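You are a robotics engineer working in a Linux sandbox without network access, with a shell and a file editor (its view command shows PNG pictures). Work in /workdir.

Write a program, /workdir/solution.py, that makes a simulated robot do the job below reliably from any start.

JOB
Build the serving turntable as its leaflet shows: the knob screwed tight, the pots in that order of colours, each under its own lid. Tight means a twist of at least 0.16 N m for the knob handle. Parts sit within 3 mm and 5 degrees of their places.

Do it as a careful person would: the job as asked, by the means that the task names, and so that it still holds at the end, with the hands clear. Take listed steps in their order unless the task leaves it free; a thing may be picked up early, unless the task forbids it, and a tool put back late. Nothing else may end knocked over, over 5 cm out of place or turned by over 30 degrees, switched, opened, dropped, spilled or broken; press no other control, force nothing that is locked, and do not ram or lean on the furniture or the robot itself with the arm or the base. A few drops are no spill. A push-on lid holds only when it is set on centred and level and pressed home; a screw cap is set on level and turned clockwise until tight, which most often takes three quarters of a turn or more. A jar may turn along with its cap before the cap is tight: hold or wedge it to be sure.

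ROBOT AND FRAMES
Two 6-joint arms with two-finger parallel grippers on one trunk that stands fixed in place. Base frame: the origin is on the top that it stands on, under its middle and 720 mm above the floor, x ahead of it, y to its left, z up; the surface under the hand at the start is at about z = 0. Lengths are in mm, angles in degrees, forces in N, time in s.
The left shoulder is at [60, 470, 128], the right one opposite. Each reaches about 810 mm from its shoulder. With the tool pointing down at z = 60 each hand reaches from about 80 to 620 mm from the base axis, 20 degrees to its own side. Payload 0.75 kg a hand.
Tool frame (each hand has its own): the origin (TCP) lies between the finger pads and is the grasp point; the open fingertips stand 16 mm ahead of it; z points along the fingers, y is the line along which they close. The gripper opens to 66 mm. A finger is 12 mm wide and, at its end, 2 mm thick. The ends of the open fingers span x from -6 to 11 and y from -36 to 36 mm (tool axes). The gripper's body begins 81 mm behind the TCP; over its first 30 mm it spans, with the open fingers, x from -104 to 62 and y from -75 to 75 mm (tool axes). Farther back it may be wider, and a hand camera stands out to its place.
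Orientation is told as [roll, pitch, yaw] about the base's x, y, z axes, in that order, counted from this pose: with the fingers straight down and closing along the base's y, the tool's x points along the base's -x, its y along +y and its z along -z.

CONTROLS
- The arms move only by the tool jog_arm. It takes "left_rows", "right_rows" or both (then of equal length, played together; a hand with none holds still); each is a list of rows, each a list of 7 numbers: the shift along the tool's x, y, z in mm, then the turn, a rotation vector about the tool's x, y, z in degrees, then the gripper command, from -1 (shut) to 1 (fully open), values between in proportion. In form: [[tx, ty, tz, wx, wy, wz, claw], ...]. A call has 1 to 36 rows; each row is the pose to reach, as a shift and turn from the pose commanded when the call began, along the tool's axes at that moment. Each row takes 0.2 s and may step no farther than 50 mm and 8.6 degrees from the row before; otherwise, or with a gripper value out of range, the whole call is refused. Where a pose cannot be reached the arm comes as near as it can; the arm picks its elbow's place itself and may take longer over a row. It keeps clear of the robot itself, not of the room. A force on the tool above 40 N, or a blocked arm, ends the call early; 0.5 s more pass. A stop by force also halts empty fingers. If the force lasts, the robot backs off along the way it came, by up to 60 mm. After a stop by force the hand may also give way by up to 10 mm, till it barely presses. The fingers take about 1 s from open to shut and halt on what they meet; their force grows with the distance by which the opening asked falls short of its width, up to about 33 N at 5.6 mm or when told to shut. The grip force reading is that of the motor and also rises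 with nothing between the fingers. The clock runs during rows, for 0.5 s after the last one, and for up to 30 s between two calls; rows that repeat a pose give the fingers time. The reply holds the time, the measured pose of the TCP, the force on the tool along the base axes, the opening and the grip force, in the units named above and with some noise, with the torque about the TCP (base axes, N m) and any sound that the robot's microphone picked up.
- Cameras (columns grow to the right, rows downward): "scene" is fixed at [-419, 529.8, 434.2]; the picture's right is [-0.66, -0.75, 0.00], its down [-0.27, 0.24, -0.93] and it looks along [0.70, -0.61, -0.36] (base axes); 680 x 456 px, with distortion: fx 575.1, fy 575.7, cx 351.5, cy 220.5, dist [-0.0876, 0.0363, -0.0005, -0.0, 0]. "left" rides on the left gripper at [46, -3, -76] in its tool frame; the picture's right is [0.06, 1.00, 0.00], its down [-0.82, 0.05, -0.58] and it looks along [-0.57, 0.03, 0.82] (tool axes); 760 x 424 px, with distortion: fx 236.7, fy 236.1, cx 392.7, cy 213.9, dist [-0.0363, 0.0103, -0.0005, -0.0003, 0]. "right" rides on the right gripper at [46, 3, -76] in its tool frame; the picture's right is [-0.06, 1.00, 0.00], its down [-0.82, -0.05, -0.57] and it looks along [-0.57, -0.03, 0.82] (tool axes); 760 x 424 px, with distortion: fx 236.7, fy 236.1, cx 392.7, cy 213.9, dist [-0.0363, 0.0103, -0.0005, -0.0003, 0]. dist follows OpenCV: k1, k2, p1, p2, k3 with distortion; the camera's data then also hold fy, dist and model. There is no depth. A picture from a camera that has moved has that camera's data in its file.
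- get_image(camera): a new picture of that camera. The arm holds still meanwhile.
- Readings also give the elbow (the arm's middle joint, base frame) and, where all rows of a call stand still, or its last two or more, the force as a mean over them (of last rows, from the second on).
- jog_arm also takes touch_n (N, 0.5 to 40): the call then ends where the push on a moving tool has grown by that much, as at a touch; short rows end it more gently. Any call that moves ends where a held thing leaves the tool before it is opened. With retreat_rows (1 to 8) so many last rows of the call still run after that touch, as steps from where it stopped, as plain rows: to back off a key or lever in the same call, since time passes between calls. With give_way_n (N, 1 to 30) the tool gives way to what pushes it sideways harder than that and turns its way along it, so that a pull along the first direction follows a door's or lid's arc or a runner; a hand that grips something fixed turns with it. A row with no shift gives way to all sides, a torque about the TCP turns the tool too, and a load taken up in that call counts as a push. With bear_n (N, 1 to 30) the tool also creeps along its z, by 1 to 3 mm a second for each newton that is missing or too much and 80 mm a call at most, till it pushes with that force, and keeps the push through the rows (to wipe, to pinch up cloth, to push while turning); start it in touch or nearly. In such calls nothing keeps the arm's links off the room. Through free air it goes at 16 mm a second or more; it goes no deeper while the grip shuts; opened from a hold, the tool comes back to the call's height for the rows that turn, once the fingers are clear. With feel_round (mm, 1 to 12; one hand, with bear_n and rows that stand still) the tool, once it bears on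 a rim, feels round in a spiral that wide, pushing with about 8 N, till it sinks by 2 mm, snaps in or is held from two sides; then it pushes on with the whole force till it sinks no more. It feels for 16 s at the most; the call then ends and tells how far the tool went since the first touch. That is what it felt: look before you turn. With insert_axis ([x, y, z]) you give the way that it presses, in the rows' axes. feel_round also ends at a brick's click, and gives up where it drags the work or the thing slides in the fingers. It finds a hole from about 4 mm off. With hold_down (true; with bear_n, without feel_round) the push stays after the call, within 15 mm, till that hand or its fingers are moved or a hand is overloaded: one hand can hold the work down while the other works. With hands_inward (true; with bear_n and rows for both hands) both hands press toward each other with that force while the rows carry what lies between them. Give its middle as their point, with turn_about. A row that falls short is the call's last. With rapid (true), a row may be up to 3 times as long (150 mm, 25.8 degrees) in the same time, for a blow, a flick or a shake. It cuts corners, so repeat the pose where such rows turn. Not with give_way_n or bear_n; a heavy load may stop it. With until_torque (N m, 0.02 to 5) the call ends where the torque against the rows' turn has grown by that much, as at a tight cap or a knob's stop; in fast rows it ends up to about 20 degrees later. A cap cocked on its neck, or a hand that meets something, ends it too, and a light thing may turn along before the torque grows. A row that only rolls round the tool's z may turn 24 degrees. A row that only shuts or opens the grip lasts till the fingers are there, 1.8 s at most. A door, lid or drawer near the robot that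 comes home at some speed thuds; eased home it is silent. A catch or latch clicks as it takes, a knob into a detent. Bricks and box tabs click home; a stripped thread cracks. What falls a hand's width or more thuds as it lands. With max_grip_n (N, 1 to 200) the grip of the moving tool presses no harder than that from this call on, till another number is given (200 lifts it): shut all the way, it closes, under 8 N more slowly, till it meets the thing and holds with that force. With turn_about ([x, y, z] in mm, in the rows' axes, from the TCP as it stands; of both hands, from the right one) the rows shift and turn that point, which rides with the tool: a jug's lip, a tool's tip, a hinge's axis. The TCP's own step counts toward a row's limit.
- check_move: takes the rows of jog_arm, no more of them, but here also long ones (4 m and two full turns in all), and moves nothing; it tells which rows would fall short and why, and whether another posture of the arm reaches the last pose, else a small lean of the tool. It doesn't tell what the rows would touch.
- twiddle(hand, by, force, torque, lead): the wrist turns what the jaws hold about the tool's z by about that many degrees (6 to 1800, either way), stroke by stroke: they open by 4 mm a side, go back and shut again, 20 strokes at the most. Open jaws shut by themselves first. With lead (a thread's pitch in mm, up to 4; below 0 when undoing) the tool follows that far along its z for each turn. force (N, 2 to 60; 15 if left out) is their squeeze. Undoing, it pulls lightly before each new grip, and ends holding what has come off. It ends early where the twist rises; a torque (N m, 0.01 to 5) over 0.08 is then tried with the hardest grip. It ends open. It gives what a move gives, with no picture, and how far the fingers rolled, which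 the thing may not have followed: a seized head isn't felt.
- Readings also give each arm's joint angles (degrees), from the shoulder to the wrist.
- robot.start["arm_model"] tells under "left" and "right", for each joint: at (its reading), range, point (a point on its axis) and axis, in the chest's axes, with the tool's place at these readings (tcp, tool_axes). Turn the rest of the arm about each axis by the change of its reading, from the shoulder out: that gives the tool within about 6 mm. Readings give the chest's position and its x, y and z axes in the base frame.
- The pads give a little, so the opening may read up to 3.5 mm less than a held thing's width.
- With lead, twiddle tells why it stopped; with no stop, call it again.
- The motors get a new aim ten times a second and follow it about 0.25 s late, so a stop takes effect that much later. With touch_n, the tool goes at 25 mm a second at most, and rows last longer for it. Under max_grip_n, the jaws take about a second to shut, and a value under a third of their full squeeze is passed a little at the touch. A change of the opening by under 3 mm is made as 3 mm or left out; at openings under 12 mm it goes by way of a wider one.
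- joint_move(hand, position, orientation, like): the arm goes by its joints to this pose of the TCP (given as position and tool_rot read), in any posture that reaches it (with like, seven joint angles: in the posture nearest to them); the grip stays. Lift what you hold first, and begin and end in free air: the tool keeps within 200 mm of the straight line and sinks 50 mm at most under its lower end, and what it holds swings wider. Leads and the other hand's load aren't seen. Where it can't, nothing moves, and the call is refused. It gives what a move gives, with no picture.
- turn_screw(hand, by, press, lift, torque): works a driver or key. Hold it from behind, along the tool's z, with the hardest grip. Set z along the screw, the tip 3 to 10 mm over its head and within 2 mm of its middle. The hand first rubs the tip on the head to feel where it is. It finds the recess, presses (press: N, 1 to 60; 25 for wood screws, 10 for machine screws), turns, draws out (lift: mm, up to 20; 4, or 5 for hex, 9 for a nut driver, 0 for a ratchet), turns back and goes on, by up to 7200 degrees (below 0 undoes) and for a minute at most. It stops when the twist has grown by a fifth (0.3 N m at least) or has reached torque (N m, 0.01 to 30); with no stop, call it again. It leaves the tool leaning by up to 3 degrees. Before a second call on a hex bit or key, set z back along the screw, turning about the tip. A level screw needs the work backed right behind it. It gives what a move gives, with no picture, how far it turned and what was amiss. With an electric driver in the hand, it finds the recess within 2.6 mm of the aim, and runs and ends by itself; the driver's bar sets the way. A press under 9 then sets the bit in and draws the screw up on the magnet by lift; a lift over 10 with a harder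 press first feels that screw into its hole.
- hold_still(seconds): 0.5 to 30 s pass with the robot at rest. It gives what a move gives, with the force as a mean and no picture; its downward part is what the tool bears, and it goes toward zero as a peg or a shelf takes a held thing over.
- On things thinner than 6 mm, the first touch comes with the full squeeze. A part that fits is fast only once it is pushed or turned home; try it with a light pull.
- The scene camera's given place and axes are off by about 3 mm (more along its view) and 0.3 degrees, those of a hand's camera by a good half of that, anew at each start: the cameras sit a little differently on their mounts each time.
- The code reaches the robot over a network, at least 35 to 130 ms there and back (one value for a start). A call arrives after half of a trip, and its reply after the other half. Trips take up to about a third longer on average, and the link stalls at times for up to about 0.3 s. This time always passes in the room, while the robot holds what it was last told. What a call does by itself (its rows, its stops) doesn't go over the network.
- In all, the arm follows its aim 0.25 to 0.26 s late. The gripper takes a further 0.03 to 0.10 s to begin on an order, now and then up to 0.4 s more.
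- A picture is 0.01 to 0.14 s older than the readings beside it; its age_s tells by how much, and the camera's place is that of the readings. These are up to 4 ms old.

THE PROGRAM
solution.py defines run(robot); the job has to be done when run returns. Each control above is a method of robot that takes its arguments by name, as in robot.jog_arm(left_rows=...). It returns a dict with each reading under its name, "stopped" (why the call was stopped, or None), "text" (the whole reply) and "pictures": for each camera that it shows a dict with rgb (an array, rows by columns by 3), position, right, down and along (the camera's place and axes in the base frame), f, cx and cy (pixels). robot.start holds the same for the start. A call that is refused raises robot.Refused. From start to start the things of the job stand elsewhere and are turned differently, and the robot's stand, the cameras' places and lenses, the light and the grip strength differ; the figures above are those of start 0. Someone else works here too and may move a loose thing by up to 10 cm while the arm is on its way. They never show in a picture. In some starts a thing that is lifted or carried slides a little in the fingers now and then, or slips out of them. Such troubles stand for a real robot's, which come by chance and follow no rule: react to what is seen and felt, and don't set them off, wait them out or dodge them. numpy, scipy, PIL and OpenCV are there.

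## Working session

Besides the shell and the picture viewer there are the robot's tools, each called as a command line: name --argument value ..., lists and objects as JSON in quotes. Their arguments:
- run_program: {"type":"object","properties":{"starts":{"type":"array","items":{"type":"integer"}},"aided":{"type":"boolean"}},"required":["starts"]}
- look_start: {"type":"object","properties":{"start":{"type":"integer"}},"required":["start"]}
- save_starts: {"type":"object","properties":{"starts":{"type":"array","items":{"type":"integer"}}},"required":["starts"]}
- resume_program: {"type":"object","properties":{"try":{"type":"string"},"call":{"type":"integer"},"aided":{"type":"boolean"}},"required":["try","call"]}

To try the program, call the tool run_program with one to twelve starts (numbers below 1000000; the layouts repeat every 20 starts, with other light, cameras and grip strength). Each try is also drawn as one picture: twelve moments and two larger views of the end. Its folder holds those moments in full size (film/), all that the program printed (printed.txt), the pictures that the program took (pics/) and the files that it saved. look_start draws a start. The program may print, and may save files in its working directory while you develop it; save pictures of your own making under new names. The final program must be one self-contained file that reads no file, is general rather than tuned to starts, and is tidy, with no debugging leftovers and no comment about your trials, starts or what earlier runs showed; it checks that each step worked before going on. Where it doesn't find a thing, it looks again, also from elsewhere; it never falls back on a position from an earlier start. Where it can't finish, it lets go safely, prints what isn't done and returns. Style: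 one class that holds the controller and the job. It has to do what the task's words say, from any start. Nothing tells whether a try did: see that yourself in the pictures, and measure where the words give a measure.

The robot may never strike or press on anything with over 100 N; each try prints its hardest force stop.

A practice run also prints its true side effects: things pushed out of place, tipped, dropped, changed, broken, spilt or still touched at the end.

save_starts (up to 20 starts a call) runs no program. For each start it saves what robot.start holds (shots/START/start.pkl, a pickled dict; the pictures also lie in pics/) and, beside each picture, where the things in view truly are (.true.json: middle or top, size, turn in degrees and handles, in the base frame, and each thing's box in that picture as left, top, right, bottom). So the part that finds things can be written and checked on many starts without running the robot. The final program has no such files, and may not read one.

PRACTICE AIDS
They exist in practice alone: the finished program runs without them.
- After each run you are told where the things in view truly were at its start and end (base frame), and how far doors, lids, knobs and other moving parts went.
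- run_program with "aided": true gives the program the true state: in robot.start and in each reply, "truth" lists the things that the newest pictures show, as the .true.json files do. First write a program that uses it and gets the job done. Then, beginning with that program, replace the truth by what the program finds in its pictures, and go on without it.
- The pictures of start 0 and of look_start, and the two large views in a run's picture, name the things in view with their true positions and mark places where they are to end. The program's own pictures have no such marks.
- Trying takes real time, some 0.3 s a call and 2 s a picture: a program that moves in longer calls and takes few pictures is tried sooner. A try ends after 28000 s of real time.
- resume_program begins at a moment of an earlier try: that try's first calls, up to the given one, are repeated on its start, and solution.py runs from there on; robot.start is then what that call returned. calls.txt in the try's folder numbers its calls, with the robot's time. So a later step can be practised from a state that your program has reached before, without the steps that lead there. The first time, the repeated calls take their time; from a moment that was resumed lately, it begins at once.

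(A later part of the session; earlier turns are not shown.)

```bash
cd /workdir/dev; cat parts/f_job.py | sed -n 1,470p
```

```text
# ---------------------------------------------------------------- the job

# Hand poses (x, y, z, heading) of the left arm, mirrored for the right one, that together overlook its half.
LOOKOUTS = [(270, 70, 230, -20), (410, 240, 230, 0), (280, 300, 240, 0), (140, 210, 270, 0), (70, 290, 280, -85),
            (90, 170, 270, -75), (170, 100, 220, -30), (370, 130, 210, -10), (390, 400, 220, 0), (430, 520, 230, 0),
            (230, 430, 260, 0), (170, 300, 160, -20), (340, 330, 160, -20)]
PARK = (270, 390, 230, -10)
# Hand poses (distance from the base's axis, z, lean, roll) from which an arm is calibrated.
CHECKS = [(80, 185, 15, 0), (85, 170, 15, 45), (85, 170, 15, -45), (125, 140, 30, 0), (110, 130, 0, 0)]
# The knob's thread, the knob's place in a hand that turns it, and the last joint's angles at the ends of a stroke.
THREAD = 9.0
TURNING_GRIP = np.linalg.inv(shift(z=51) @ attitude(0))
STROKE = (-160, 135)
# How far a hand may lean when it stands the fallen knob up.
RIGHTING_LEANS = (50, -40, 60, -50, -30)
# Twists in N m with which the knob is tested: well over what is asked for and, if the fingers slip, down to that.
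TWISTS = (0.22, 0.2, 0.18, 0.16)
# The distance from the shoulder within which pots and lids are set with ease.
NEAR = 540


def station(arm, x, y, z, heading):
    return within_reach(arm, shift(x, arm.side * y, z) @ attitude(arm.side * heading))


def hover_rise(thing):
    """How far above its grasp a hand has to be for its fingertips to clear a thing and its neighbours."""
    grasp = GRASPS[thing.kind]
    return max(thing.shape.top + 12, 55 - thing.rest[2, 3]) - grasp.height + TIP - grasp.pad[2]


def headroom(grasp):
    """How far above its seat a part begins to be lowered straight down."""
    return grasp.entry + min(30, grasp.hover)


def rise(arm, pose):
    return actual(arm, arm.joints)[2, 3] - pose[2, 3]


def grips(arm, thing):
    return abs(arm.width - GRASPS[thing.kind].width + 1) < 4


def check_hold(arm):
    if arm.held and not grips(arm, arm.held):
        raise Setback(f'the {arm.held.name} has slipped out')


def rows_through(arm, aims):
    """The rows that lead through aims for the joints; their rotation vectors go on growing past half a turn."""
    rows = between(reported(arm, arm.aim), reported(arm, np.array(aims)))
    for before, row in zip(rows, rows[1:]):
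        if before[3:] @ row[3:] < -90 * 90:
            row[3:] *= 1 - 360 / np.linalg.norm(row[3:])
    return rows


def with_grip(arm, rows):
    return {arm.name + '_rows': np.c_[rows, np.full(len(rows), 2 * arm.opening / OPEN - 1)].tolist()}


def falls_short(reply):
    return 'short' in reply['text'] or 'out of reach' in reply['text']


def loose(things):
    return [thing for thing in things if not thing.placed]


def levelled(thing, pose):
    if thing.kind == 'leaflet':
        return shift(*pose[:2, 3]) @ thing.rest
    return shift(*pose[:2, 3]) @ thing.rest @ turn(z=bearing(pose[:3, 0]))


def likely(result):
    return result.seen > 0.45 and result.likeness > LEAST_LIKENESS.get(result.colour, 0)


def convincing(result, support=0.57):
    return likely(result) and result.support > support and np.linalg.norm(spot(result.relative)) < 480


def plainly_shown(view, thing):
    """Whether a picture has to show a thing well if it stands where it did."""
    sight_line = spot(view.pose) - spot(thing.pose)
    return np.linalg.norm(sight_line) < min(330, 1.4 * sight_line[2]) \
        and show(view, thing.shape.edges, thing.pose)[3].mean() > 0.85


class Unfinished(Exception):
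    """The job can't go on."""


class Setback(Exception):
    """A step has to be begun again."""


class TurntableJob:
    def __init__(self, robot):
        self.robot = robot
        self.left, self.right = self.arms = [make_arm(robot.start, name) for name in ('left', 'right')]
        self.leaflet = make_thing('leaflet', 'printed brown')
        self.base = make_thing('base', 'dark brown')
        self.balls = [make_thing('ball', 'steel', BALL_BLOCK) for _ in RINGS]
        self.platter = make_thing('platter', 'brown')
        self.knob = make_thing('knob', 'walnut')
        self.pots = {colour: make_thing('pot', colour) for colour in POT_COLOURS}
        self.lids = {colour: make_thing('lid', colour) for colour in POT_COLOURS}
        self.parts = [self.platter, *self.pots.values(), *self.lids.values(), self.knob, *self.balls]
        self.things = [self.base, self.leaflet, *self.parts]
        self.order, self.holes, self.lead, self.thread = None, None, None, THREAD
        self.calibrated = self.tight = False
        self.sightings, self.stays = [], []
        self.reply = None
        self.read(robot.start)

    # ------------------------------------------------------------ moving

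    def read(self, reply):
        self.reply = reply
        for arm in self.arms:
            joints = np.array(reply[arm.name + '_joint angles'])[JOINTS]
            arm.joints = solve(reported, arm, read_pose(reply, arm.name), joints)
            arm.width = reply[arm.name + '_grip_width']

    def sync(self, arm):
        """Makes the pose from which rows are counted a known one again: the one that holds the arm where it is."""
        aim = arm.joints + arm.lag.mean(0) * leverage(arm, arm.joints)
        pose = reported(arm, aim)
        angles = Rotation.from_matrix((pose @ FINGERS_DOWN)[:3, :3]).as_euler('xyz', degrees=True)
        arm.aim = arm.joints
        self.read(self.robot.joint_move(hand=arm.name, position=spot(pose).tolist(), orientation=angles.tolist(),
                                        like=np.insert(arm.joints, 2, 0).tolist()))
        arm.aim = aim

    def send(self, arm, rows, aim, **options):
        """Plays rows that end at an aim for the joints, and tells whether all of them ran."""
        self.read(self.robot.jog_arm(**with_grip(arm, rows), **options))
        arm.aim = aim
        if self.reply['stopped'] or falls_short(self.reply):
            self.sync(arm)
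            return False
        return True

    def play(self, arm, aims, **options):
        """Sends aims for the joints as rows, and tells whether all of them ran."""
        steps = [arm.aim]
        for aim in aims:
            way = between(*reported(arm, np.array([steps[-1], aim])))
            count = 1 + int(max(np.linalg.norm(way[:3]) / 45, np.linalg.norm(way[3:]) / 8))
            steps.extend(np.linspace(steps[-1], aim, count + 1)[1:])
        chunks = [steps[first:first + 36] for first in range(1, len(steps), 36)]
        return all(self.send(arm, rows_through(arm, chunk), chunk[-1], **options) for chunk in chunks)

    def roll(self, arm, angle, pace, **options):
        """Turns the last joint alone to an angle, and tells whether it got there."""
        way = angle - arm.aim[5]
        turns = [*np.linspace(0, way, int(abs(way) / pace) + 2)[1:], way, way]
        return self.send(arm, np.outer(turns, np.eye(6)[5]), np.append(arm.aim[:5], angle), **options)

    def drive(self, arm, poses, learn=0.4, **options):
        """Takes the tool through true poses, aiming each joint past them by as much as it has been trailing."""
        start = goal = turned = arm.joints
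        aims = []
        for pose in poses:
            goal = solve(actual, arm, pose, goal)
            moving = np.abs(goal - turned) > 0.03
            arm.sense, turned = np.where(moving, goal > turned, arm.sense), np.where(moving, goal, turned)
            aims.append(goal + arm.lag[arm.sense, range(6)] * leverage(arm, goal))
        arm.parked = False
        if not self.play(arm, aims + aims[-1:], **options):
            return False
        miss = np.clip((goal - arm.joints) / leverage(arm, goal), -0.8, 0.8)
        arm.lag[arm.sense, range(6)] += learn * miss * (np.abs(goal - start) > 0.03)
        return True

    def move(self, arm, goal, pace=10, **options):
        return self.drive(arm, line(actual(arm, arm.joints), goal, pace), **options)

    def press(self, arm, depth):
        """Aims the tool below what it rests on; the soft joints turn each millimetre into about a newton."""
        self.move(arm, shift(z=-depth) @ actual(arm, arm.joints), learn=0)

    def permitted(self, arm, poses):
        """Whether the robot, which keeps its hands off its own body, would let one pass through these true poses."""
        joints, aims = arm.joints, []
        for pose in poses:
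            joints = solve(actual, arm, pose, joints)
            aims.append(joints + arm.lag.mean(0) * leverage(arm, joints))
        rows = rows_through(arm, aims)
        return not falls_short(self.robot.check_move(**with_grip(arm, rows[::-1 - len(rows) // 37][::-1])))

    def travel(self, arm, goals, depth=0.0):
        other = self.arms[arm is self.left]
        if not other.parked and not other.held:
            self.park(other)
        return self.go(arm, goals, depth)

    def go(self, arm, goals, depth=0.0):
        """Goes to the first of the goals to which, and down to a depth below which, the way is clear; returns it."""
        if not arm.held:
            arm.lag = (arm.lag + LAG) / 2
        for goal in islice(goals, 70):
            poses = route(arm, goal, self.obstacles())
            below = moved(goal, grid(4, 4)[::2] - (0, 0, depth)) if depth else []
            if poses and self.permitted(arm, [*poses, *below]):
                if not self.drive(arm, poses):
                    check_hold(arm)
                    raise Setback(f'the {arm.name} hand was stopped on its way')
                return goal
        raise Setback(f'the {arm.name} hand finds no clear way')

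    def park(self, arm):
        self.go(arm, [station(arm, *PARK)])
        arm.parked = True

    def settle(self, arm, goal, tolerance=0.35):
        """Nudges the tool until it stands over a goal, leaving alone what is already near enough."""
        for _ in range(6):
            now, aim = actual(arm, arm.joints), goal.copy()
            if np.linalg.norm(between(now, goal)[3:]) < 0.7:
                aim[:3, :3] = now[:3, :3]
            if abs(now[2, 3] - goal[2, 3]) < max(1.2, tolerance):
                aim[2, 3] = now[2, 3]
            if np.abs(between(now, aim)).max() < tolerance:
                break
            self.move(arm, aim, learn=0.3)

    def set_opening(self, arm, opening, width=None):
        """Moves the fingers, and gives them more time if they haven't come to the width that is expected."""
        arm.opening = opening
        for _ in range(2):
            self.play(arm, [arm.aim])
            if abs(arm.width - (width or opening)) < 3:
                return

    # ------------------------------------------------------------ seeing

    def obstacles(self, target=None):
        left_out = [target, *(arm.held for arm in self.arms)]
        return [thing for thing in self.things if thing.pose is not None and all(thing is not one for one in left_out)]

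    def look(self, arm):
        picture = self.robot.get_image(camera=arm.name)['pictures'][arm.name]
        arm.joints = solve(reported, arm, camera_pose(picture) @ np.linalg.inv(arm.given_mount), arm.joints)
        view = make_view(picture, None)
        view.arm, view.joints, view.width = arm, arm.joints, arm.width
        self.orient(view)
        arm.table = view.table = table_shade(view, arm.table)
        return view

    def orient(self, view):
        view.tool = actual(view.arm, view.joints)
        view.pose = view.tool @ true_mount(view.arm)
        for arm in self.arms:
            if arm.held:
                arm.held.pose = actual(arm, arm.joints) @ arm.grip

    def measure(self, view, thing, span, spread=(50, 50, 1.5, .3, .3, 20), others=()):
        expected = shift(*view.pose[:2, 3]) @ thing.rest @ turn(z=thing.yaw) if thing.pose is None else thing.pose
        if thing.kind in ('ball', 'knob'):
            spread = (50, 50, .3, .3, .3, 20)
        if thing is self.platter and self.order:
            thing.shape = platter_shape([self.pots[colour].placed * (POT_SEAT + 42 + 2 * self.lids[colour].placed)
                                         for colour in self.order])
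        cover_up(view, [other for other in self.things if other.pose is not None], thing)
        shapes = [SHAPES['knob'], SHAPES['fallen knob']] if thing is self.knob else [thing.shape]
        results = [find(view, shape, thing.colour, expected, span, spread, others) for shape in shapes]
        return max(filter(None, results), key=lambda result: result.support * min(result.seen, 0.8), default=None)

    def sight(self, view, thing, span=12):
        """Looks for a thing near where it was, and notes where it is; a far view doesn't overrule what is known."""
        result = self.measure(view, thing, span)
        if result:
            if thing.kind in ('base', 'platter', 'pot', 'lid') and not thing.placed and convincing(result, 0.65):
                if thing.stay is not None and apart(result.pose, self.stays[thing.stay]) > 7:
                    thing.stay = None
                self.record(view, thing, result)
            if not thing.sure or np.linalg.norm(spot(result.relative)) < 300:
                thing.shape = result.shape
                self.put(thing, view.pose @ result.relative)
        return result

    def record(self, view, thing, result):
        """Adds a sighting of a thing that stands level at a known height to the calibration."""
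        if thing.stay is None:
            thing.stay = len(self.stays)
            self.stays.append(levelled(thing, result.pose))
        result.hand, result.stay, result.joints = int(view.arm is self.right), thing.stay, view.joints
        self.sightings.append(result)
        misses = calibrate(self.arms, self.sightings, self.stays)
        self.orient(view)
        return misses

    def put(self, thing, pose):
        """Notes where a thing is; what sits on it goes along."""
        thing.pose = levelled(thing, pose)
        thing.yaw = bearing(pose[:3, 0]) * (thing is not self.leaflet)
        for other in self.things:
            if other.host is thing:
                self.put(other, thing.pose @ other.seat)

    def calibrate_arm(self, arm):
        """Finds the errors of an arm's readings from pictures of the base in several postures."""
        base, rough = self.base, (50, 50, 8, 3, 3, 20)
        for lookout in [LOOKOUTS[0], *LOOKOUTS]:
            self.travel(arm, [shift(z=max(0, 220 - lookout[2])) @ station(arm, *lookout)])
            view, base.stay, count, pictures = self.look(arm), None, len(self.sightings), []
            result = self.measure(view, base, 300, rough)
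            if result is None:
                continue
            for check in [None, *CHECKS]:
                if check:
                    distance, height, lean, roll = check
                    heading = bearing(spot(base.pose) - arm.shoulder)
                    pose = shift(*base.pose[:2, 3], height) @ turn(z=heading) @ shift(x=-distance) @ attitude(0, lean)
                    self.travel(arm, [within_reach(arm, pose @ turn(z=share * roll)) for share in (1, 0.5, 0)])
                    view = self.look(arm)
                    result = self.measure(view, base, 45, rough)
                pictures.append(view.picture)
                if result:
                    misses = self.record(view, base, result)
                    self.put(base, self.stays[base.stay])
            if len(self.sightings) - count > 4 and misses[count:].max() < 12:
                arm.mount = shift(*camera_offset(pictures, arm.given_mount)) @ arm.given_mount
                calibrate(self.arms, self.sightings, self.stays)
                return
            del self.sightings[count:]
            arm.errors = np.zeros_like(arm.errors)
        raise Unfinished('the base was not found')

    def calibrate_arms(self):
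        for arm in self.arms:
            self.sync(arm)
        self.calibrate_arm(self.left)
        first = self.base.stay
        self.calibrate_arm(self.right)
        if apart(self.stays[first], self.stays[self.base.stay]) < 35:
            for sighting in self.sightings:
                sighting.stay = first
            self.base.stay = first
            calibrate(self.arms, self.sightings, self.stays)
        self.put(self.base, self.stays[self.base.stay])
        self.base.sure = self.calibrated = True

    def scan(self, view, focus, refuted):
        """Measures again what lies loose, and looks all over the picture for what is missing or has gone."""
        for thing in self.things:
            if thing.host or thing is self.leaflet and self.order:
                continue
            if thing.pose is not None:
                result = self.sight(view, thing)
                if result and convincing(result):
                    thing.sure = True
                    if thing is self.leaflet:
                        self.order = read_colours(view, result)
                elif thing is focus or not result and plainly_shown(view, thing):
                    thing.pose, thing.sure, self.lead = None, False, spot(thing.pose)
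            if not thing.sure:
                self.discover(view, thing, refuted)

    def discover(self, view, thing, refuted):
        """Looks all over a picture for a thing, at each height at which it may lie."""
        guess, rest, thing.pose = thing.pose, thing.rest, None
        others = [other for other in self.obstacles() if other.sure and not other.host]
        for height in (BALL_BLOCK, 0, BALL_SEAT) if thing.kind == 'ball' and self.holes else [self.floor(thing, None)]:
            thing.rest = rest if thing is self.leaflet else shift(z=height)
            result = self.measure(view, thing, 400, others=others)
            if not result or not likely(result) or self.floor(thing, result.pose) != height:
                continue
            if convincing(result) or guess is None and all(apart(result.pose, pose) > 25 for pose in refuted):
                thing.shape = result.shape
                return self.put(thing, result.pose)
        thing.pose, thing.rest = guess, rest

    def floor(self, thing, pose):
        """The height at which a thing rests if it lies at a place."""
        if thing.kind != 'ball':
            return PLATTER_SEAT * (thing is self.base.host)
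        if self.holes is None or any(apart(pose, hole) < 9 for hole in self.holes):
            return BALL_BLOCK
        return BALL_SEAT * (self.base.pose is not None and apart(pose, self.base.pose) < 98)

    def overlook(self, point, arm=None, roll=0):
        """An arm, and poses in free air, the best first, from which its camera has a good view of a point."""
        arm = arm or min(self.arms, key=lambda arm: np.linalg.norm(point - arm.shoulder))
        above = shift(*point) @ shift(z=160) @ turn(z=bearing(point - arm.shoulder))
        poses = [within_reach(arm, above @ shift(x=-back) @ attitude(0, back / 6) @ turn(z=roll))
                 for back in (0, 60, -60, 120, 180)]
        return arm, sorted(poses, key=lambda pose: -min(15, room(pose, OPEN, self.obstacles())))

    def look_over(self, point, arm=None, roll=0):
        arm, poses = self.overlook(point, arm, roll)
        arm.opening = OPEN
        self.travel(arm, poses)
        return self.look(arm)

    def search(self):
        """Looks from one lookout after the other, and closer at what is doubtful, till every part is found."""
        lookouts = [(arm, [station(arm, *lookout)]) for lookouts in (LOOKOUTS[:4], LOOKOUTS[4:])
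                    for arm in (self.right, self.left) for lookout in lookouts]
        if self.holes and self.lead is not None:
            lookouts.sort(key=lambda lookout: apart(lookout[1][0], shift(*self.lead)))
            lookouts.insert(0, self.overlook(self.lead))
        refuted = []
        for count in range(60):
            wanted = [thing for thing in self.things if not thing.sure or thing is self.leaflet and not self.order]
            focus = next((thing for thing in wanted if thing.pose is not None), None)
            if not wanted:
                self.holes = self.holes or [ball.pose for ball in self.balls]
                return
            if focus and (self.holes or count >= 8):
                refuted.append(focus.pose)
                arm, poses = self.overlook(spot(focus.pose))
            elif lookouts:
                focus, (arm, poses) = None, lookouts.pop(0)
            else:
                break
            arm.opening = OPEN
            try:
                self.travel(arm, poses)
            except Setback:
                pass
            self.scan(self.look(arm), focus, refuted)
        raise Unfinished('these were not found: ' + ', '.join(thing.name for thing in wanted))

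    def locate(self, view, thing):
        """Measures where a thing is now, or the turntable that bears it; looks again from higher up if need be."""
        arm = view.arm
        if thing.kind == 'pot' and thing.placed and not self.lids[thing.colour].placed and self.sight(view, thing):
            return
        while thing.host:
            thing = thing.host
        if self.sight(view, thing):
            return
        start = actual(arm, arm.joints)
        self.move(arm, shift(z=15) @ start)
        self.move(arm, within_reach(arm, shift(z=70) @ start), 20)
        if not self.sight(self.look(arm), thing):
            thing.sure, self.lead = False, spot(thing.pose)
            raise Setback(f'the {thing.name} is not where it was')
        self.go(arm, [start])

    def seated(self, view, thing):
        """Whether a picture shows a placed part in its seat. For the knob it notes how far that is screwed down."""
        if thing is not self.knob:
            result = self.measure(view, thing, 6, (5, 5, 4, 4, 4, 5))
            return bool(result) and apart(result.pose, thing.pose) < 6.5 and slant(result.pose) < 6 \
                and abs(result.pose[2, 3] - thing.pose[2, 3]) < 3
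        cover_up(view, self.obstacles(), thing)
        result = find_along(view, thing, (-2 - self.thread, THREAD + 2 - self.thread), 0.4, 0.3)
        if result.seen < 0.45 or result.support < 0.45:
            return False
        self.set_thread(result.pose[2, 3] - PLATTER_SEAT - KNOB_SEAT)
        return True

    def set_thread(self, left):
        """Notes how much thread the knob has left to go."""
        self.thread = np.clip(left, 0, THREAD)
        self.knob.seat = shift(z=KNOB_SEAT + self.thread)
        self.knob.rest = shift(z=PLATTER_SEAT) @ self.knob.seat
        self.put(self.platter, self.platter.pose)

    def confirm(self, arm, things):
        """Checks from here, and then from elsewhere, that parts sit in their seats; those that don't are loose."""
        centre = spot(self.base.pose, (0, 0, 40 * self.platter.placed))
        for roll in (None, 0, 70, -70):
            view = self.look(arm) if roll is None else self.look_over(centre, arm, roll)
```

```bash
cd /workdir/dev; cat parts/f_job.py | sed -n 470,900p
```

```text
            view = self.look(arm) if roll is None else self.look_over(centre, arm, roll)
            self.sight(view, self.base.host or self.base)
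            things = [thing for thing in things if not self.seated(view, thing)]
            if not things:
                return
        for thing in things:
            thing.placed, thing.host, thing.sure, self.lead = False, None, False, spot(thing.pose)
        raise Setback('not in its seat: ' + ', '.join(thing.name for thing in things))

    # ------------------------------------------------------------ taking and setting down

    def ways(self, arm, thing, point):
        """Costs and poses, the best first, of a hand that takes a thing such that it can set it on a point."""
        grasp, others = GRASPS[thing.kind], self.obstacles(thing)

        def leaning(lean):
            grip = grip_for(thing.kind, lean)
            for setting, _ in islice(holds(arm, point, grip, grasp.opening, headroom(grasp), others), 1):
                for taking, tool in holds(arm, spot(thing.pose), grip, grasp.opening, hover_rise(thing), others,
                                          thing.tried):
                    yield taking + setting + abs(lean) / 8, tool

        return merge(*map(leaning, grasp.leans), key=lambda way: way[0])

    def effort(self, arm, thing, point):
        return next(self.ways(arm, thing, point), [np.inf])[0]

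    def approach(self, arm, thing, point):
        """Brings the open fingers round a thing, after a look from right above it."""
        arm.opening, height = GRASPS[thing.kind].opening, hover_rise(thing)
        for _ in range(3):
            planned = thing.pose
            hover = self.travel(arm, (shift(z=height) @ tool for _, tool in self.ways(arm, thing, point)), height)
            view = self.look(arm)
            self.locate(view, thing)
            for other in loose(self.parts):
                if other is not thing and apart(other.pose, thing.pose) < 130:
                    self.sight(view, other)
            goal = shift(z=-height) @ shift(*(spot(thing.pose) - spot(planned))) @ hover
            if apart(planned, thing.pose) < 6 and room(goal, arm.opening, self.obstacles(thing)) > -3:
                thing.tried.append(heading_of(goal))
                return self.descend(arm, thing, goal, height)
        raise Setback(f'the {thing.name} does not stay where it is seen')

    def descend(self, arm, thing, goal, height):
        above = shift(z=height - 8) @ goal
        if not self.drive(arm, [*line(actual(arm, arm.joints), above, 6), *line(above, goal, 9)]) \
                or max(rise(arm, goal), apart(actual(arm, arm.joints), goal)) > 7:
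            raise Setback(f'the hand did not get round the {thing.name}')
        self.settle(arm, goal, 0.9)

    def shut(self, arm, thing):
        self.set_opening(arm, 0.0, GRASPS[thing.kind].width - 1.5)
        if not grips(arm, thing):
            raise Setback(f'the {thing.name} was not gripped')

    def lift(self, arm, thing, pose):
        """Grips and lifts a thing that lies between the fingers at a pose, drawing it from under the platter's rim."""
        arm.grip, arm.free_lag = np.linalg.inv(actual(arm, arm.joints)) @ pose, arm.lag.copy()
        arm.grip[1, 3] = 0
        arm.held, thing.origin, thing.stay = thing, thing.pose, None
        self.shut(arm, thing)
        overlap = 147 - apart(pose, self.platter.pose)
        if self.platter.placed and overlap > 0:
            way = shift(*polar(overlap + 2, bearing(spot(pose) - spot(self.platter.pose))))
            self.move(arm, way @ actual(arm, arm.joints), 3, learn=0)
            thing.origin = way @ thing.origin
        self.move(arm, shift(z=12) @ actual(arm, arm.joints), 4)
        check_hold(arm)

    def take(self, arm, thing, point):
        self.approach(arm, thing, point)
        self.lift(arm, thing, thing.pose)

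    def measure_grip(self, view):
        """Measures how the held part lies in the hand; where that isn't plain, it is worth a second grip."""
        arm, thing = view.arm, view.arm.held
        sink, slide, tilt = GRASPS[thing.kind].slack
        cover_up(view, [thing], thing)
        result = find_along(view, thing, (-sink, 3), slide, tilt)
        if result.support > 0.45:
            arm.grip = np.linalg.inv(view.tool) @ result.pose
            self.orient(view)
        elif len(thing.tried) < 2:
            raise Setback(f'the {thing.name} has shifted in the fingers')
        return result

    def bring(self, arm, point, aside=0.0, roll=0):
        """Carries the held part to above a point, or outward of it, and tells the hand's heading there."""
        grasp = GRASPS[arm.held.kind]

        def hover(tool):
            return max((within_reach(arm, shift(z=grasp.entry + grasp.hover) @ tool @ shift(y=side))
                        for side in (aside, -aside)), key=lambda pose: apart(pose, self.base.pose))

        ways = holds(arm, point, arm.grip, grasp.opening, headroom(grasp), self.obstacles(), roll=roll)
        return heading_of(self.travel(arm, (hover(tool) for _, tool in ways)))

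    def line_up(self, arm, host, seat):
        """Brings the held part over a seat of a host, measures both, and tells the tool's pose with the part home."""
        grasp = GRASPS[arm.held.kind]
        heading = self.bring(arm, spot(host.pose @ seat), grasp.aside, grasp.roll)
        check_hold(arm)
        view = self.look(arm)
        if grasp.slack:
            self.measure_grip(view)
        if arm.held is not self.platter:
            self.locate(view, host)
        goal = tool_for(spot(host.pose @ seat), heading, arm.grip)
        above, over = shift(z=grasp.entry + 5) @ goal, shift(z=headroom(grasp)) @ goal
        if not self.drive(arm, [*line(actual(arm, arm.joints), over, 12), *line(over, above, 6)]):
            raise Setback(f'the {arm.held.name} was stopped above its seat')
        return goal

    def insert(self, arm, goal, spirals):
        """Lowers the held part from just above, rubs it round in spirals where it catches; tells if it is in."""
        grasp = GRASPS[arm.held.kind]
        self.settle(arm, shift(z=grasp.entry + 5) @ goal, grasp.aim)
        check_hold(arm)
        for aim, passed in grasp.stages:
            pressed = shift(z=aim) @ goal
            self.move(arm, pressed, 4, learn=0)
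            for size in spirals:
                if grips(arm, arm.held) and rise(arm, goal) > passed:
                    self.drive(arm, spiral(pressed, size), learn=0)
            check_hold(arm)
            if rise(arm, goal) > passed:
                return False
        return True

    def set_in(self, arm, host, seat):
        """Sets the held part in a seat of a host and keeps hold of it."""
        if not any(self.insert(arm, self.line_up(arm, host, seat), (2.4, 3.6)) for _ in range(3)):
            raise Setback(f'the {arm.held.name} does not go in')

    def let_go(self, arm, thing):
        """Opens the fingers and lifts them clear of a thing."""
        self.set_opening(arm, GRASPS[thing.kind].opening)
        if arm.held:
            arm.held, arm.lag = None, arm.free_lag
        self.move(arm, within_reach(arm, shift(z=hover_rise(thing)) @ actual(arm, arm.joints)), 8)

    def leave(self, arm, host, seat):
        """Leaves the held part in its seat."""
        thing = arm.held
        thing.placed, thing.host, thing.seat, thing.tried = True, host, seat, []
        thing.rest = shift(z=(host.pose @ seat)[2, 3])
        self.put(thing, host.pose @ seat)
        self.let_go(arm, thing)

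    def put_back(self, arm):
        """Sets the held part down where it was taken from."""
        thing, point = arm.held, spot(arm.held.origin)
        goal = tool_for(point, self.bring(arm, point), arm.grip)
        self.move(arm, shift(z=8) @ goal, 8)
        self.settle(arm, shift(z=6) @ goal, 1.2)
        self.move(arm, goal, 3, learn=0)
        self.let_go(arm, thing)
        thing.pose = thing.origin

    def free_hands(self):
        """After a setback: puts back what is held, and lifts the open hands. What was handled is to be found again."""
        for arm in self.arms:
            thing = arm.held
            if thing:
                thing.sure, self.lead = False, spot(thing.origin)
                if grips(arm, thing):
                    self.put_back(arm)
                    continue
                self.lead = spot(actual(arm, arm.joints) @ arm.grip) * (1, 1, 0)
                thing.pose, arm.held, arm.lag = None, None, arm.free_lag
            if not arm.parked:
                if arm.opening == 0:
                    self.set_opening(arm, min(OPEN, max(arm.width + 14, 36)))
                tool = actual(arm, arm.joints)
                self.move(arm, within_reach(arm, shift(z=np.clip(170 - tool[2, 3], 0, 50)) @ tool))

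    # ------------------------------------------------------------ the leaflet's steps

    def set_ball(self):
        """Sets a ball in the free ring that is farthest from the balls' side."""
        seat = max(self.free_rings(), key=lambda seat: apart(self.base.pose @ seat, shift(*self.left.shoulder)))
        point = spot(self.base.pose @ seat)
        ball, arm = min(product(loose(self.balls), self.arms), key=lambda choice: self.effort(
            choice[1], choice[0], point) + choice[0].pose[1, 3] / 100 + (choice[1] is self.right))
        self.take(arm, ball, point)
        self.set_in(arm, self.base, seat)
        self.leave(arm, self.base, seat)
        self.confirm(arm, [ball])

    def free_rings(self):
        seats = [shift(*ring, BALL_SEAT) for ring in RINGS]
        return [seat for seat in seats if all(apart(seat, ball.seat) > 1 for ball in self.balls if ball.placed)]

    def set_platter(self):
        seat = shift(z=PLATTER_SEAT)
        arm = min(self.arms, key=lambda arm: self.effort(arm, self.platter, spot(self.base.pose @ seat)))
        self.locate(self.look_over(spot(self.base.pose), arm), self.base)
        self.confirm(arm, self.balls)
        self.take(arm, self.platter, spot(self.base.pose @ seat))
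        self.set_in(arm, self.base, seat)
        pose = actual(arm, arm.joints) @ arm.grip
        # From now on the platter hides the base, which is therefore reckoned from it.
        self.base.host, self.base.seat = self.platter, np.linalg.inv(seat)
        self.platter.placed, self.platter.rest = True, seat
        self.put(self.platter, pose)
        self.let_go(arm, self.platter)
        self.locate(self.look(arm), self.platter)

    def shortfall(self, poses):
        """How far the knob of a platter at these poses is beyond the reach of the right hand pointing straight down."""
        above = shift(z=KNOB_SEAT + THREAD + hover_rise(self.knob) - 4) @ np.linalg.inv(TURNING_GRIP)
        return stretch(self.right, poses @ above) - REACH

    def draw_near(self):
        """Slides the turntable by its hub to a free place where the knob can be turned with the wrist alone."""
        arm, platter, shifts = self.right, self.platter, grid(100, 4)
        poses = moved(platter.pose, shifts)
        free = gaps(apply(poses, circle(115, -30, 72)), loose(self.parts)).min(1)
        costs = np.linalg.norm(shifts, axis=1) + 20 * np.maximum(self.shortfall(poses), -6) - 5 * np.minimum(free, 12)
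        way = shift(*shifts[costs.argmin()])
        self.approach(arm, platter, spot(way @ platter.pose))
        self.shut(arm, platter)
        start = actual(arm, arm.joints)
        self.move(arm, way @ start, 3, learn=0)
        trail = spot(way @ start) - spot(actual(arm, arm.joints))
        self.move(arm, shift(*trail[:2]) @ way @ start, 3, learn=0)
        self.put(platter, actual(arm, arm.joints) @ np.linalg.inv(start) @ platter.pose)
        self.sync(arm)
        self.let_go(arm, platter)
        self.locate(self.look(arm), platter)

    def stand_up_knob(self):
        """Takes the fallen knob with the hand leaning one way, and sets it on its foot by leaning the other way."""
        knob, opening = self.knob, GRASPS['knob'].opening
        view = self.look_over(spot(knob.pose))
        self.locate(view, knob)
        if knob.shape is SHAPES['knob']:
            return
        arm, pose, others = view.arm, knob.pose @ ON_ITS_SIDE, self.obstacles(knob)
        tools = [pose @ shift(z=41) @ attitude(180 * (lean > 0), lean) @ shift(-3.7, 0, -8) for lean in RIGHTING_LEANS]
        tools = [tool for tool in tools if room(tool, opening, others) > -3
                 and any(holds(arm, spot(knob.pose), np.linalg.inv(tool) @ pose, opening, 15, others))]
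        arm.opening = opening
        self.descend(arm, knob, shift(z=-45) @ self.travel(arm, [shift(z=45) @ tool for tool in tools], 45), 45)
        knob.shape = SHAPES['knob']
        self.lift(arm, knob, pose)
        self.put_back(arm)

    def start_knob(self):
        """Stands the knob on the end of the spindle.

        It swings easily about the pads, so it is rubbed only the way the fingers close, and lifted to step across.
        """
        arm, seat = self.right, shift(z=KNOB_SEAT + THREAD)
        self.take(arm, self.knob, spot(self.platter.pose @ seat))
        goal = self.line_up(arm, self.platter, seat)
        went_on = any(self.insert(arm, goal @ shift(x=step), [(0, 4)]) for step in (0, 1.2, -1.2, 2.4, -2.4))
        view = self.look(arm)
        pose = find_swing(view, self.knob)
        if pose is not None:
            arm.grip = np.linalg.inv(view.tool) @ pose
        if not went_on or pose is None or slant(pose) > 6:
            raise Setback('the knob does not stand on the spindle')
        self.sync(arm)
        self.leave(arm, self.platter, seat)
        self.confirm(arm, [self.knob])

    def tighten_knob(self):
        """Screws the knob down stroke by stroke, and then twists it tight."""
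        arm, knob = self.right, self.knob
        self.approach(arm, knob, spot(knob.pose))
        if all(self.stroke(arm) for _ in range(14)) or not any(self.withstands(arm, twist) for twist in TWISTS):
            raise Setback('the knob does not get tight')
        self.let_go(arm, knob)
        self.confirm(arm, [knob])
        if self.thread > 3:
            raise Setback('the knob is not down on the hub')
        self.tight = True

    def regrip(self, arm):
        """Takes a fresh grip on the knob, with the wrist wound back."""
        knob = self.knob
        self.set_opening(arm, GRASPS['knob'].opening)
        self.roll(arm, STROKE[0], 22)
        view = self.look(arm)
        self.locate(view, knob)
        self.seated(view, knob)
        self.settle(arm, tool_for(spot(knob.pose), heading_of(actual(arm, arm.joints)), TURNING_GRIP), 0.7)
        self.shut(arm, knob)

    def stroke(self, arm):
        """Turns the knob as far as the wrist goes, and tells whether it still runs freely."""
        self.regrip(arm)
        self.press(arm, 6)
        return self.roll(arm, STROKE[1], 12, until_torque=0.12)

    def withstands(self, arm, twist):
        """Whether the knob withstands a twist. The wrist recoils from that test, so it then twists on a little."""
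        self.regrip(arm)
        if not self.wring(arm, 50, until_torque=twist):
            return False
        self.wring(arm, arm.joints[5] - STROKE[0] + 20)
        return True

    def wring(self, arm, angle, **options):
        """Turns the wrist slowly while a growing push holds the base, and tells whether the torque stopped it."""
        rows = np.outer(np.arange(2.5, angle + 2.5, 2.5), (0, 0, 0.3, 0, 0, 1))
        self.read(self.robot.jog_arm(**with_grip(arm, rows), **options))
        reason = str(self.reply['stopped'])
        self.sync(arm)
        return 'torque' in reason

    def fill(self, seats):
        """Sets one of the parts, each given with its host and seat; turns the platter if none of those is near."""
        arm = self.right
        poses = [host.pose @ seat for _, host, seat in seats]
        near = [apart(pose, shift(*arm.shoulder)) < NEAR for pose in poses]
        if not any(near) and self.turn_platter(poses):
            return
        costs = [self.effort(arm, thing, spot(pose)) + 100 * (not close)
                 for (thing, _, _), pose, close in zip(seats, poses, near)]
        thing, host, seat = seats[np.argmin(costs)]
        self.take(arm, thing, spot(host.pose @ seat))
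        self.set_in(arm, host, seat)
        self.leave(arm, host, seat)
        self.confirm(arm, [thing])

    def turn_platter(self, poses):
        """Turns the platter by one of its pots so as to bring the poses near, and tells whether there was a way."""
        arm = self.right

        def spin(angle):
            return self.platter.pose @ turn(z=angle) @ np.linalg.inv(self.platter.pose)

        def distances(poses):
            return apart(np.array(poses), shift(*arm.shoulder))

        choices = [(np.maximum(distances(spin(angle) @ poses) - (NEAR - 25), 0).clip(0, 40).sum() + abs(angle) / 30,
                    angle, pot) for angle in range(-150, 151, 6) for pot in self.pots.values() if pot.placed
                   and distances([spin(angle * share) @ pot.pose for share in (0, 0.5, 1)]).max() < NEAR + 10
                   and distances(spin(angle) @ poses).min() < NEAR - 10]
        if not choices:
            return False
        _, angle, pot = min(choices, key=lambda choice: choice[0])
        self.approach(arm, pot, spot(pot.pose))
        self.shut(arm, pot)
        start, angle = actual(arm, arm.joints), np.clip(angle, arm.joints[5] - 145, arm.joints[5] + 145)
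        self.drive(arm, [spin(angle * share) @ start for share in eased(abs(angle) / 5)], learn=0)
        self.put(self.platter, self.platter.pose @ turn(z=heading_of(actual(arm, arm.joints)) - heading_of(start)))
        self.let_go(arm, pot)
        self.confirm(arm, [self.lids[pot.colour] if self.lids[pot.colour].placed else pot])
        return True

    def step(self):
        """Does what comes next, and tells whether the job is done."""
        if not self.calibrated:
            self.calibrate_arms()
        self.search()
        if loose(self.balls):
            self.set_ball()
        elif not self.platter.placed:
            self.set_platter()
        elif not self.tight and self.shortfall(self.platter.pose) > 0:
            self.draw_near()
        elif self.knob.shape is SHAPES['fallen knob']:
            self.stand_up_knob()
        elif not self.knob.placed:
            self.start_knob()
        elif not self.tight:
            self.tighten_knob()
        elif loose(self.pots.values()):
            self.fill([(pot, self.platter, shift(*WELLS[self.order.index(pot.colour)], POT_SEAT))
                       for pot in loose(self.pots.values())])
        elif loose(self.lids.values()):
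            self.fill([(lid, self.pots[lid.colour], shift(z=LID_SEAT)) for lid in loose(self.lids.values())])
        else:
            self.confirm(self.right, list(self.lids.values()))
            return True
        return False

    def assemble(self):
        setbacks = 0
        for _ in range(90):
            try:
                if setbacks:
                    self.free_hands()
                if self.step():
                    return
                setbacks = 0
            except (Setback, self.robot.Refused) as setback:
                print(f'Setback: {setback}')
                setbacks += 1
                if setbacks > 7:
                    break
                if setbacks % 3 == 0:
                    for thing in loose(self.parts):
                        thing.sure = False
        raise Unfinished('there were too many setbacks')

    def withdraw(self):
        """Ends with both hands empty and clear of the work."""
        for action in (self.free_hands, *(partial(self.retire, arm) for arm in self.arms)):
            try:
                action()
            except (Setback, self.robot.Refused) as setback:
                print(f'Setback: {setback}')

    def retire(self, arm):
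        """Parks an arm; a part that could not be put back is first set down right where it is."""
        if arm.held:
            tool = actual(arm, arm.joints)
            self.move(arm, shift(z=-spot(tool @ arm.grip)[2]) @ tool, 5, touch_n=8)
            self.let_go(arm, arm.held)
        if not arm.parked:
            self.park(arm)

    def run(self):
        try:
            self.assemble()
            print('The turntable is built.')
        except Unfinished as reason:
            names = ', '.join(thing.name for thing in loose(self.parts)) or 'nothing'
            print(f'Not done, as {reason}. Not placed: {names}.', '' if self.tight else 'The knob is not tight.')
        self.withdraw()


def run(robot):
    TurntableJob(robot).run()
```

```bash
cd /workdir/dev; cat parts/a_geometry.py parts/b_arms.py parts/e_room.py
```

```text
"""Builds the serving turntable that the leaflet shows.

Both arms are first calibrated against the turntable's base with their hand cameras. Every part is
then found by its colour and outline, measured again right before it is taken and while it is held,
set in place, and checked there. Lengths are in mm, angles in degrees, poses are 4 x 4 matrices.
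"""
from functools import partial
from heapq import merge
from itertools import islice, permutations, product
from types import SimpleNamespace as Record

import cv2
import numpy as np
from scipy.spatial.transform import Rotation

# ---------------------------------------------------------------- poses

FINGERS_DOWN = np.diag([-1.0, 1.0, -1.0, 1.0])


def motion(six):
    """The poses that shifts and rotation vectors (..., 6) lead to."""
    six = np.asarray(six, float)
    flat = six.reshape(-1, 6)
    poses = np.tile(np.eye(4), (len(flat), 1, 1))
    poses[:, :3, :3] = Rotation.from_rotvec(flat[:, 3:], degrees=True).as_matrix()
    poses[:, :3, 3] = flat[:, :3]
    return poses.reshape(six.shape[:-1] + (4, 4))


def between(start, end):
    """The shifts and rotation vectors from poses to poses, along the first ones' axes."""
    poses = np.linalg.inv(start) @ end
    turns = Rotation.from_matrix(poses[..., :3, :3].reshape(-1, 3, 3)).as_rotvec(degrees=True)
    return np.concatenate([poses[..., :3, 3], turns.reshape(poses.shape[:-2] + (3,))], -1)


def shift(x=0.0, y=0.0, z=0.0):
    return motion([x, y, z, 0, 0, 0])


def turn(x=0.0, y=0.0, z=0.0):
    return motion([0, 0, 0, x, y, z])


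def frame(axes, origin):
    left, _, right = np.linalg.svd(np.transpose(axes))
    pose = shift(*origin)
    pose[:3, :3] = left @ right
    return pose


def apply(pose, points):
    return np.asarray(points, float) @ np.swapaxes(pose[..., :3, :3], -1, -2) + pose[..., None, :3, 3]


def spot(pose, point=(0, 0, 0)):
    return pose[..., :3, :3] @ np.asarray(point, float) + pose[..., :3, 3]


def attitude(heading, lean=0.0):
    """A hand that faces a heading, its fingers leaning that way from straight down."""
    return turn(z=heading) @ turn(y=-lean) @ FINGERS_DOWN


def bearing(vector):
    return np.degrees(np.arctan2(vector[1], vector[0]))


def polar(radius, angle):
    return np.array([radius * np.cos(np.radians(angle)), radius * np.sin(np.radians(angle))])


def wrap(angle, period=360.0):
    return (angle + period / 2) % period - period / 2


def slant(pose):
    return np.degrees(np.arccos(min(1.0, abs(pose[2, 2]))))


def apart(first, second):
    return np.linalg.norm(first[..., :2, 3] - second[..., :2, 3], axis=-1)


def heading_of(tool):
    return bearing(-tool[:3, 0])


def grid(span, step):
    """Level shifts that cover a square."""
    ticks = np.arange(-np.ceil(span / step), np.ceil(span / step) + 1) * step
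    return np.stack(np.meshgrid(ticks, ticks, [0.0]), -1).reshape(-1, 3)


def moved(pose, shifts):
    """Copies of a pose, shifted along the base's axes."""
    poses = np.tile(pose, (len(shifts), 1, 1))
    poses[:, :3, 3] += shifts
    return poses


# ---------------------------------------------------------------- arms

JOINTS = [0, 1, 3, 4, 5, 6]
# How far a joint's aim lies from where it comes to rest, after turning down and after turning up.
LAG = np.array([[-.14, -2.7, -.77, -.05, -.3, -.15], [.14, -.2, .15, .05, .3, .15]])
WRIST = (0, 0, -200)
TIP = 16.0
REACH = 596.0
OPEN = 66.0
# Spread of an arm's errors: joint zeros, place and tilt of its foot, sag, place and tilt of its camera.
ERROR_SPREAD = np.array([1, .7, 1, 2.5, 2.5, 3, 6, 6, 5, .25, .25, .3, .3, .5, .5, .5, .2, .2])


def read_pose(reply, name):
    pose = shift(*reply[name + '_position'])
    pose[:3, :3] = Rotation.from_euler('xyz', reply[name + '_tool_rot'], degrees=True).as_matrix()
    return pose @ FINGERS_DOWN


def camera_pose(picture):
    return frame([picture['right'], picture['down'], picture['along']], picture['position'])


def make_arm(start, name):
    model = start['arm_model'][name]
    chest = frame(start['chest axes'], start['chest position'])
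    points = apply(chest, model['point'])[JOINTS]
    twists = np.zeros((6, 4, 4))
    for twist, axis, point in zip(twists, np.array(model['axis'])[JOINTS] @ chest[:3, :3].T, points):
        twist[:3, :3] = np.cross(np.eye(3), axis / np.linalg.norm(axis))
        twist[:3, 3] = -twist[:3, :3] @ point
    zero = np.array(model['at'])[JOINTS]
    mount = np.linalg.inv(read_pose(start, name)) @ camera_pose(start['pictures'][name])
    return Record(name=name, side=np.sign(points[1, 1]), twists=twists, zero=zero, shoulder=points[1], joints=zero,
                  limits=np.array(model['range'])[JOINTS].T, home=chest @ frame(model['tool_axes'], model['tcp']),
                  given_mount=mount, mount=mount, errors=np.zeros(len(ERROR_SPREAD)), table=None, lag=LAG.copy(),
                  free_lag=None, sense=np.ones(6, int), aim=None, opening=OPEN, width=OPEN, held=None, grip=None,
                  parked=False)


def reported(arm, joints):
    """The tool poses that the robot reports at these joint angles."""
    angles = np.radians(joints - arm.zero)[..., None, None]
    links = np.eye(4) + np.sin(angles) * arm.twists + (1 - np.cos(angles)) * (arm.twists @ arm.twists)
    pose = arm.home
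    for index in range(5, -1, -1):
        pose = links[..., index, :, :] @ pose
    return pose


def actual(arm, joints, errors=None):
    """The poses that the tool truly has at these joint readings."""
    errors = arm.errors if errors is None else errors
    bent = joints + errors[:6]
    forearm = np.cos(np.radians(joints[..., 1] + joints[..., 2] - 90))
    bent[..., 1] += errors[11] * (np.sin(np.radians(joints[..., 1])) + forearm)
    bent[..., 2] += errors[12] * forearm
    foot = shift(*arm.shoulder) @ motion([*errors[6:11], 0]) @ shift(*-arm.shoulder)
    return foot @ reported(arm, bent)


def true_mount(arm, errors=None):
    errors = arm.errors if errors is None else errors
    return shift(z=TIP) @ motion([*errors[13:18], 0]) @ shift(z=-TIP) @ arm.mount


def solve(model, arm, goal, joints):
    """The joint angles near the given ones at which the model has the tool at the goal."""
    for _ in range(40):
        poses = model(arm, joints + np.vstack([np.zeros(6), 0.01 * np.eye(6)]))
        slopes = between(poses[0], poses[1:]).T / 0.01
        change = np.linalg.solve(slopes.T @ slopes + 1e-5 * np.eye(6), slopes.T @ between(poses[0], goal))
        size = np.abs(change).max()
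        joints = joints + change * min(1.0, 10 / (size + 1e-9))
        if size < 0.003:
            break
    return joints


def posture(arm, goal, margin=2):
    """The joint angles that truly bring the tool to a pose, or None where none keep a margin from their limits."""
    joints = wrap(solve(actual, arm, goal, arm.joints))
    within = (arm.limits[0] + margin < joints).all() and (joints < arm.limits[1] - margin).all()
    return joints if within and np.abs(between(actual(arm, joints), goal)).max() < 0.1 else None


def leverage(arm, joints):
    """How each joint's lag scales with the weight that it bears in a posture."""
    lever = np.linalg.norm((spot(reported(arm, joints), (0, 0, -170)) - arm.shoulder)[:2])
    return np.array([1, lever / 500, max(0.3, (lever - 306 * np.sin(np.radians(joints[1]))) / 300), 1, 1, 1])


def stretch(arm, poses):
    """The distance from shoulder to wrist that the robot reckons with for these true tool poses."""
    span = np.linalg.norm(spot(poses, WRIST) - arm.shoulder - arm.errors[6:9], axis=-1)
    return span + np.radians(arm.errors[2]) * np.sqrt(np.maximum(606.0 ** 2 - span ** 2, 0)) / 2


def eased(length):
    """The shares of a way at which its rows end, given its length in rows; the first and last go half as far."""
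    steps = np.ones(int(np.ceil(length)) + 1 if length > 1 else 1)
    steps[[0, -1]] = 0.5
    return np.cumsum(steps) / steps.sum()


def line(start, end, pace):
    """Poses on the straight way between two poses, at most a pace apart."""
    way = between(start, end)
    return start @ motion(eased(max(np.linalg.norm(way[:3]), 5 * np.linalg.norm(way[3:])) / pace)[:, None] * way)


def spiral(pose, size):
    """Poses on three level, widening turns round a pose; the size is told along and across the hand's heading."""
    shares = np.sqrt(np.arange(1, 34) / 33)
    return moved(pose, apply(turn(z=heading_of(pose)), np.c_[polar(shares, 1080 * shares).T * size, np.zeros(33)]))
# ---------------------------------------------------------------- room for the hand

# Cylinders (x, y, radius, top) that are always there: the table, the robot's pole and the arms' feet.
FIXTURES = [(0, 0, 5000, 0), (0, 0, 48, 70), (-10, 0, 32, 600), (60, 470, 62, 180), (60, -470, 62, 180)]
LEANS = (0, 10, -10, 20, -20, 30, 40)
# How each kind is held: the height of the spot on its axis, where that spot lies between the pads, the width there,
# the opening with which it is taken and let go, how far the hand may lean, and how far it may sink, slide and tilt in
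# the fingers. How it is set in: the height above its seat where it first can touch, how far above and beside that the
# seat is looked at, how the hand is rolled, how well it is aimed, and for each narrow place the height that is aimed at
# and the height below which it has passed.
GRASPS = {
    'ball': Record(height=10, pad=(3.7, 0, 11.5), width=20, opening=31, leans=LEANS, slack=None,
                   entry=2, hover=50, aside=0, roll=0, aim=1.2, stages=()),
    'platter': Record(height=31, pad=(4, 0, 0), width=38, opening=60, leans=LEANS, slack=(26, 1.5, 3),
                      entry=57, hover=30, aside=0, roll=0, aim=0.6, stages=((52, 55), (40, 42.5), (-2, 2.5))),
    'knob': Record(height=50, pad=(3.5, 0, 0), width=32, opening=48, leans=(0,), slack=None,
                   entry=3, hover=12, aside=0, roll=90, aim=0.5, stages=((-1.5, 1.8), (-4.5, 0.3))),
    'pot': Record(height=33, pad=(4, 0, 0), width=56, opening=66, leans=LEANS, slack=(22, 1.5, 0.6),
                  entry=8, hover=25, aside=0, roll=0, aim=0.8, stages=((3, 5.5), (-2, 2.2))),
    'lid': Record(height=25, pad=(3.7, 0, 9), width=16, opening=36, leans=LEANS, slack=(12, 1.5, 0.6),
                  entry=7, hover=38, aside=62, roll=0, aim=0.6, stages=((3, 5.5), (-2, 2.0))),
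}


def block(*spans):
    ticks = [np.linspace(low, high, int(np.ceil((high - low) / 13)) + 1) for low, high in spans]
    return np.stack(np.meshgrid(*ticks), -1).reshape(-1, 3)


def hand_points(opening):
    """Points that outline a hand: its rail, its camera, the housing opposite that, and its fingers."""
    parts = [block((-28, 28), (-75, 75), (-76, -76)), block((36, 62), (-12, 12), (-66, -66)),
             block((-106, -40), (-24, 24), (-95, -95)), block((-106, -106), (-24, 24), (-150, -110))]
    for z in np.linspace(TIP, -62, 7):
        rise = TIP - z
        finger = block((-2 - rise / 5, 9 + min(rise / 4, 8)), (opening / 2, opening / 2 + 2 + rise / 2), (z, z))
        parts += [finger, finger * (1, -1, 1)]
    return np.vstack(parts)


def gaps(points, things):
    """How far each point is from the nearest fixture or thing; all that lies behind the leaflet counts as solid."""
    nearest = np.full(points.shape[:-1], np.inf)
    for x, y, radius, top in FIXTURES + [(*thing.pose[:2, 3], radius, thing.pose[2, 3] + top)
                                         for thing in things for radius, _, top in thing.shape.solids]:
        aside = np.hypot(points[..., 0] - x, points[..., 1] - y) - radius
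        nearest = np.minimum(nearest, np.maximum(aside, points[..., 2] - top))
    for leaflet in (thing for thing in things if thing.kind == 'leaflet'):
        local = (points - spot(leaflet.pose)) @ LEAFLET_SLOPE[:3, :3] - LEAFLET_CORNERS[1]
        nearest = np.minimum(nearest, np.max([local[..., 0], local[..., 2], points[..., 2] - 265], 0) - 3)
    return nearest


def room(tools, opening, things):
    """How much room a hand has to spare at each pose, allowing more for its body than for its fingertips."""
    points = hand_points(opening)
    return (gaps(apply(tools, points), things) - 0.1 * (TIP - points[:, 2])).min(-1)


def grip_for(kind, lean):
    """Where a part is to lie in the frame of a hand that takes it leaning."""
    grasp = GRASPS[kind]
    tip_aside = 0.06 * lean if kind == 'ball' else 0.0
    return shift(*grasp.pad) @ shift(x=tip_aside) @ np.linalg.inv(shift(z=grasp.height) @ attitude(0, lean))


def tool_for(point, heading, grip):
    """The pose of a hand that faces a heading and has the part in its grip standing level on a point."""
    hold = np.linalg.inv(grip)
    return shift(*point) @ turn(z=heading - heading_of(hold)) @ hold


def holds(arm, point, grip, opening, rise, things, tried=(), roll=0):
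    """Costs and poses, the best first, of a hand that holds a part on a point and can rise from there."""
    turns = np.arange(-140, 141, 10)
    tools = np.array([tool_for(point, heading, grip) for heading in turns + bearing(point - arm.shoulder)])
    spare = REACH - np.maximum(stretch(arm, tools), stretch(arm, shift(z=rise) @ tools))
    turns, tools, spare = (column[spare > 0] for column in (turns, tools, spare))
    free, headings = room(tools, opening, things), turns + bearing(point - arm.shoulder)
    costs = ((np.abs(turns) - roll) / 60) ** 2 + np.maximum(8 - free, 0) ** 2 / 6 + np.maximum(15 - spare, 0) / 10
    costs += sum(np.abs(wrap(headings - heading)) < 25 for heading in tried)
    for index in np.argsort(costs):
        if free[index] > -3 and posture(arm, tools[index]) is not None:
            yield costs[index], tools[index]


def within_reach(arm, pose):
    """A pose, drawn toward the shoulder as far as the arm's reach asks."""
    inward = polar(-2, bearing(spot(pose, WRIST) - arm.shoulder))
    for _ in range(150):
        if stretch(arm, pose) > REACH:
            pose = shift(*inward) @ pose
    return pose


def crossing(arm, start, end, pace):
    """Poses between two postures: the wrist goes straight, and the hand turns as the joints would turn it."""
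    first, last = spot(actual(arm, start), WRIST), spot(actual(arm, end), WRIST)
    shares = eased(max(np.linalg.norm(last - first), 5 * np.abs(end - start).max()) / pace)[:, None]
    poses = actual(arm, start + shares * (end - start))
    poses[:, :3, 3] += first + shares * (last - first) - spot(poses, WRIST)
    return poses


def route(arm, goal, things):
    """The lowest way to a goal that leaves room for the hand and for a load that sinks in it: up, across and down."""
    start = actual(arm, arm.joints)
    load = np.zeros((0, 3))
    if arm.held:
        radius = arm.held.shape.solids[0][0]
        load = apply(arm.grip, np.vstack([circle(ring, -12, 12 + int(ring / 2)) for ring in range(radius, 0, -9)]))
    low, high = sorted([start[2, 3], goal[2, 3]])
    best, most = None, -np.inf
    for level in np.append(low, np.arange(high, high + 160, 10)):
        corners = [within_reach(arm, shift(z=max(0, level - pose[2, 3])) @ pose) for pose in (start, goal)]
        ends = posture(arm, corners[0], -3), posture(arm, corners[1])
        if ends[0] is None or ends[1] is None:
            continue
        tools = crossing(arm, *ends, 8)
        free = min(room(tools, max(arm.width, arm.opening), things).min(),
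                   gaps(apply(tools, load), things).min(initial=np.inf))
        if free > most + 1:
            most, best = free, [*line(start, corners[0], 25), *crossing(arm, *ends, 36), *line(corners[1], goal, 25)]
        if free > 10:
            break
    return best if most > -3 else None
```

```bash
cd /workdir; ls; D=$(ls -d */051_start2028 2>/dev/null || find . -maxdepth 3 -name '051_start2028'); echo $D; ls $D | head -20; sed -n 186,202p $D/calls.txt | cut -c1-400
```

```text
dev
pics
runs
shots
solution.py
start0
view
runs/051_start2028
calls.txt
ck_0.pkl
ck_103.pkl
ck_122.pkl
ck_141.pkl
ck_161.pkl
ck_181.pkl
ck_213.pkl
ck_239.pkl
ck_267.pkl
ck_359.pkl
ck_378.pkl
ck_398.pkl
ck_423.pkl
ck_434.pkl
ck_450.pkl
ck_473.pkl
ck_484.pkl
ck_508.pkl
ck_528.pkl
186 237.8 s check_move
187 241.6 s jog_arm
188 241.8 s get_image
189 244.2 s jog_arm
190 245.2 s jog_arm
191 246.0 s jog_arm
192 246.8 s joint_move
193 247.7 s jog_arm
194 248.7 s jog_arm
195 249.8 s jog_arm
196 250.6 s joint_move
197 251.8 s jog_arm
198 252.5 s joint_move
199 253.5 s jog_arm
200 255.2 s jog_arm
201 255.3 s check_move
202 259.1 s jog_arm
```

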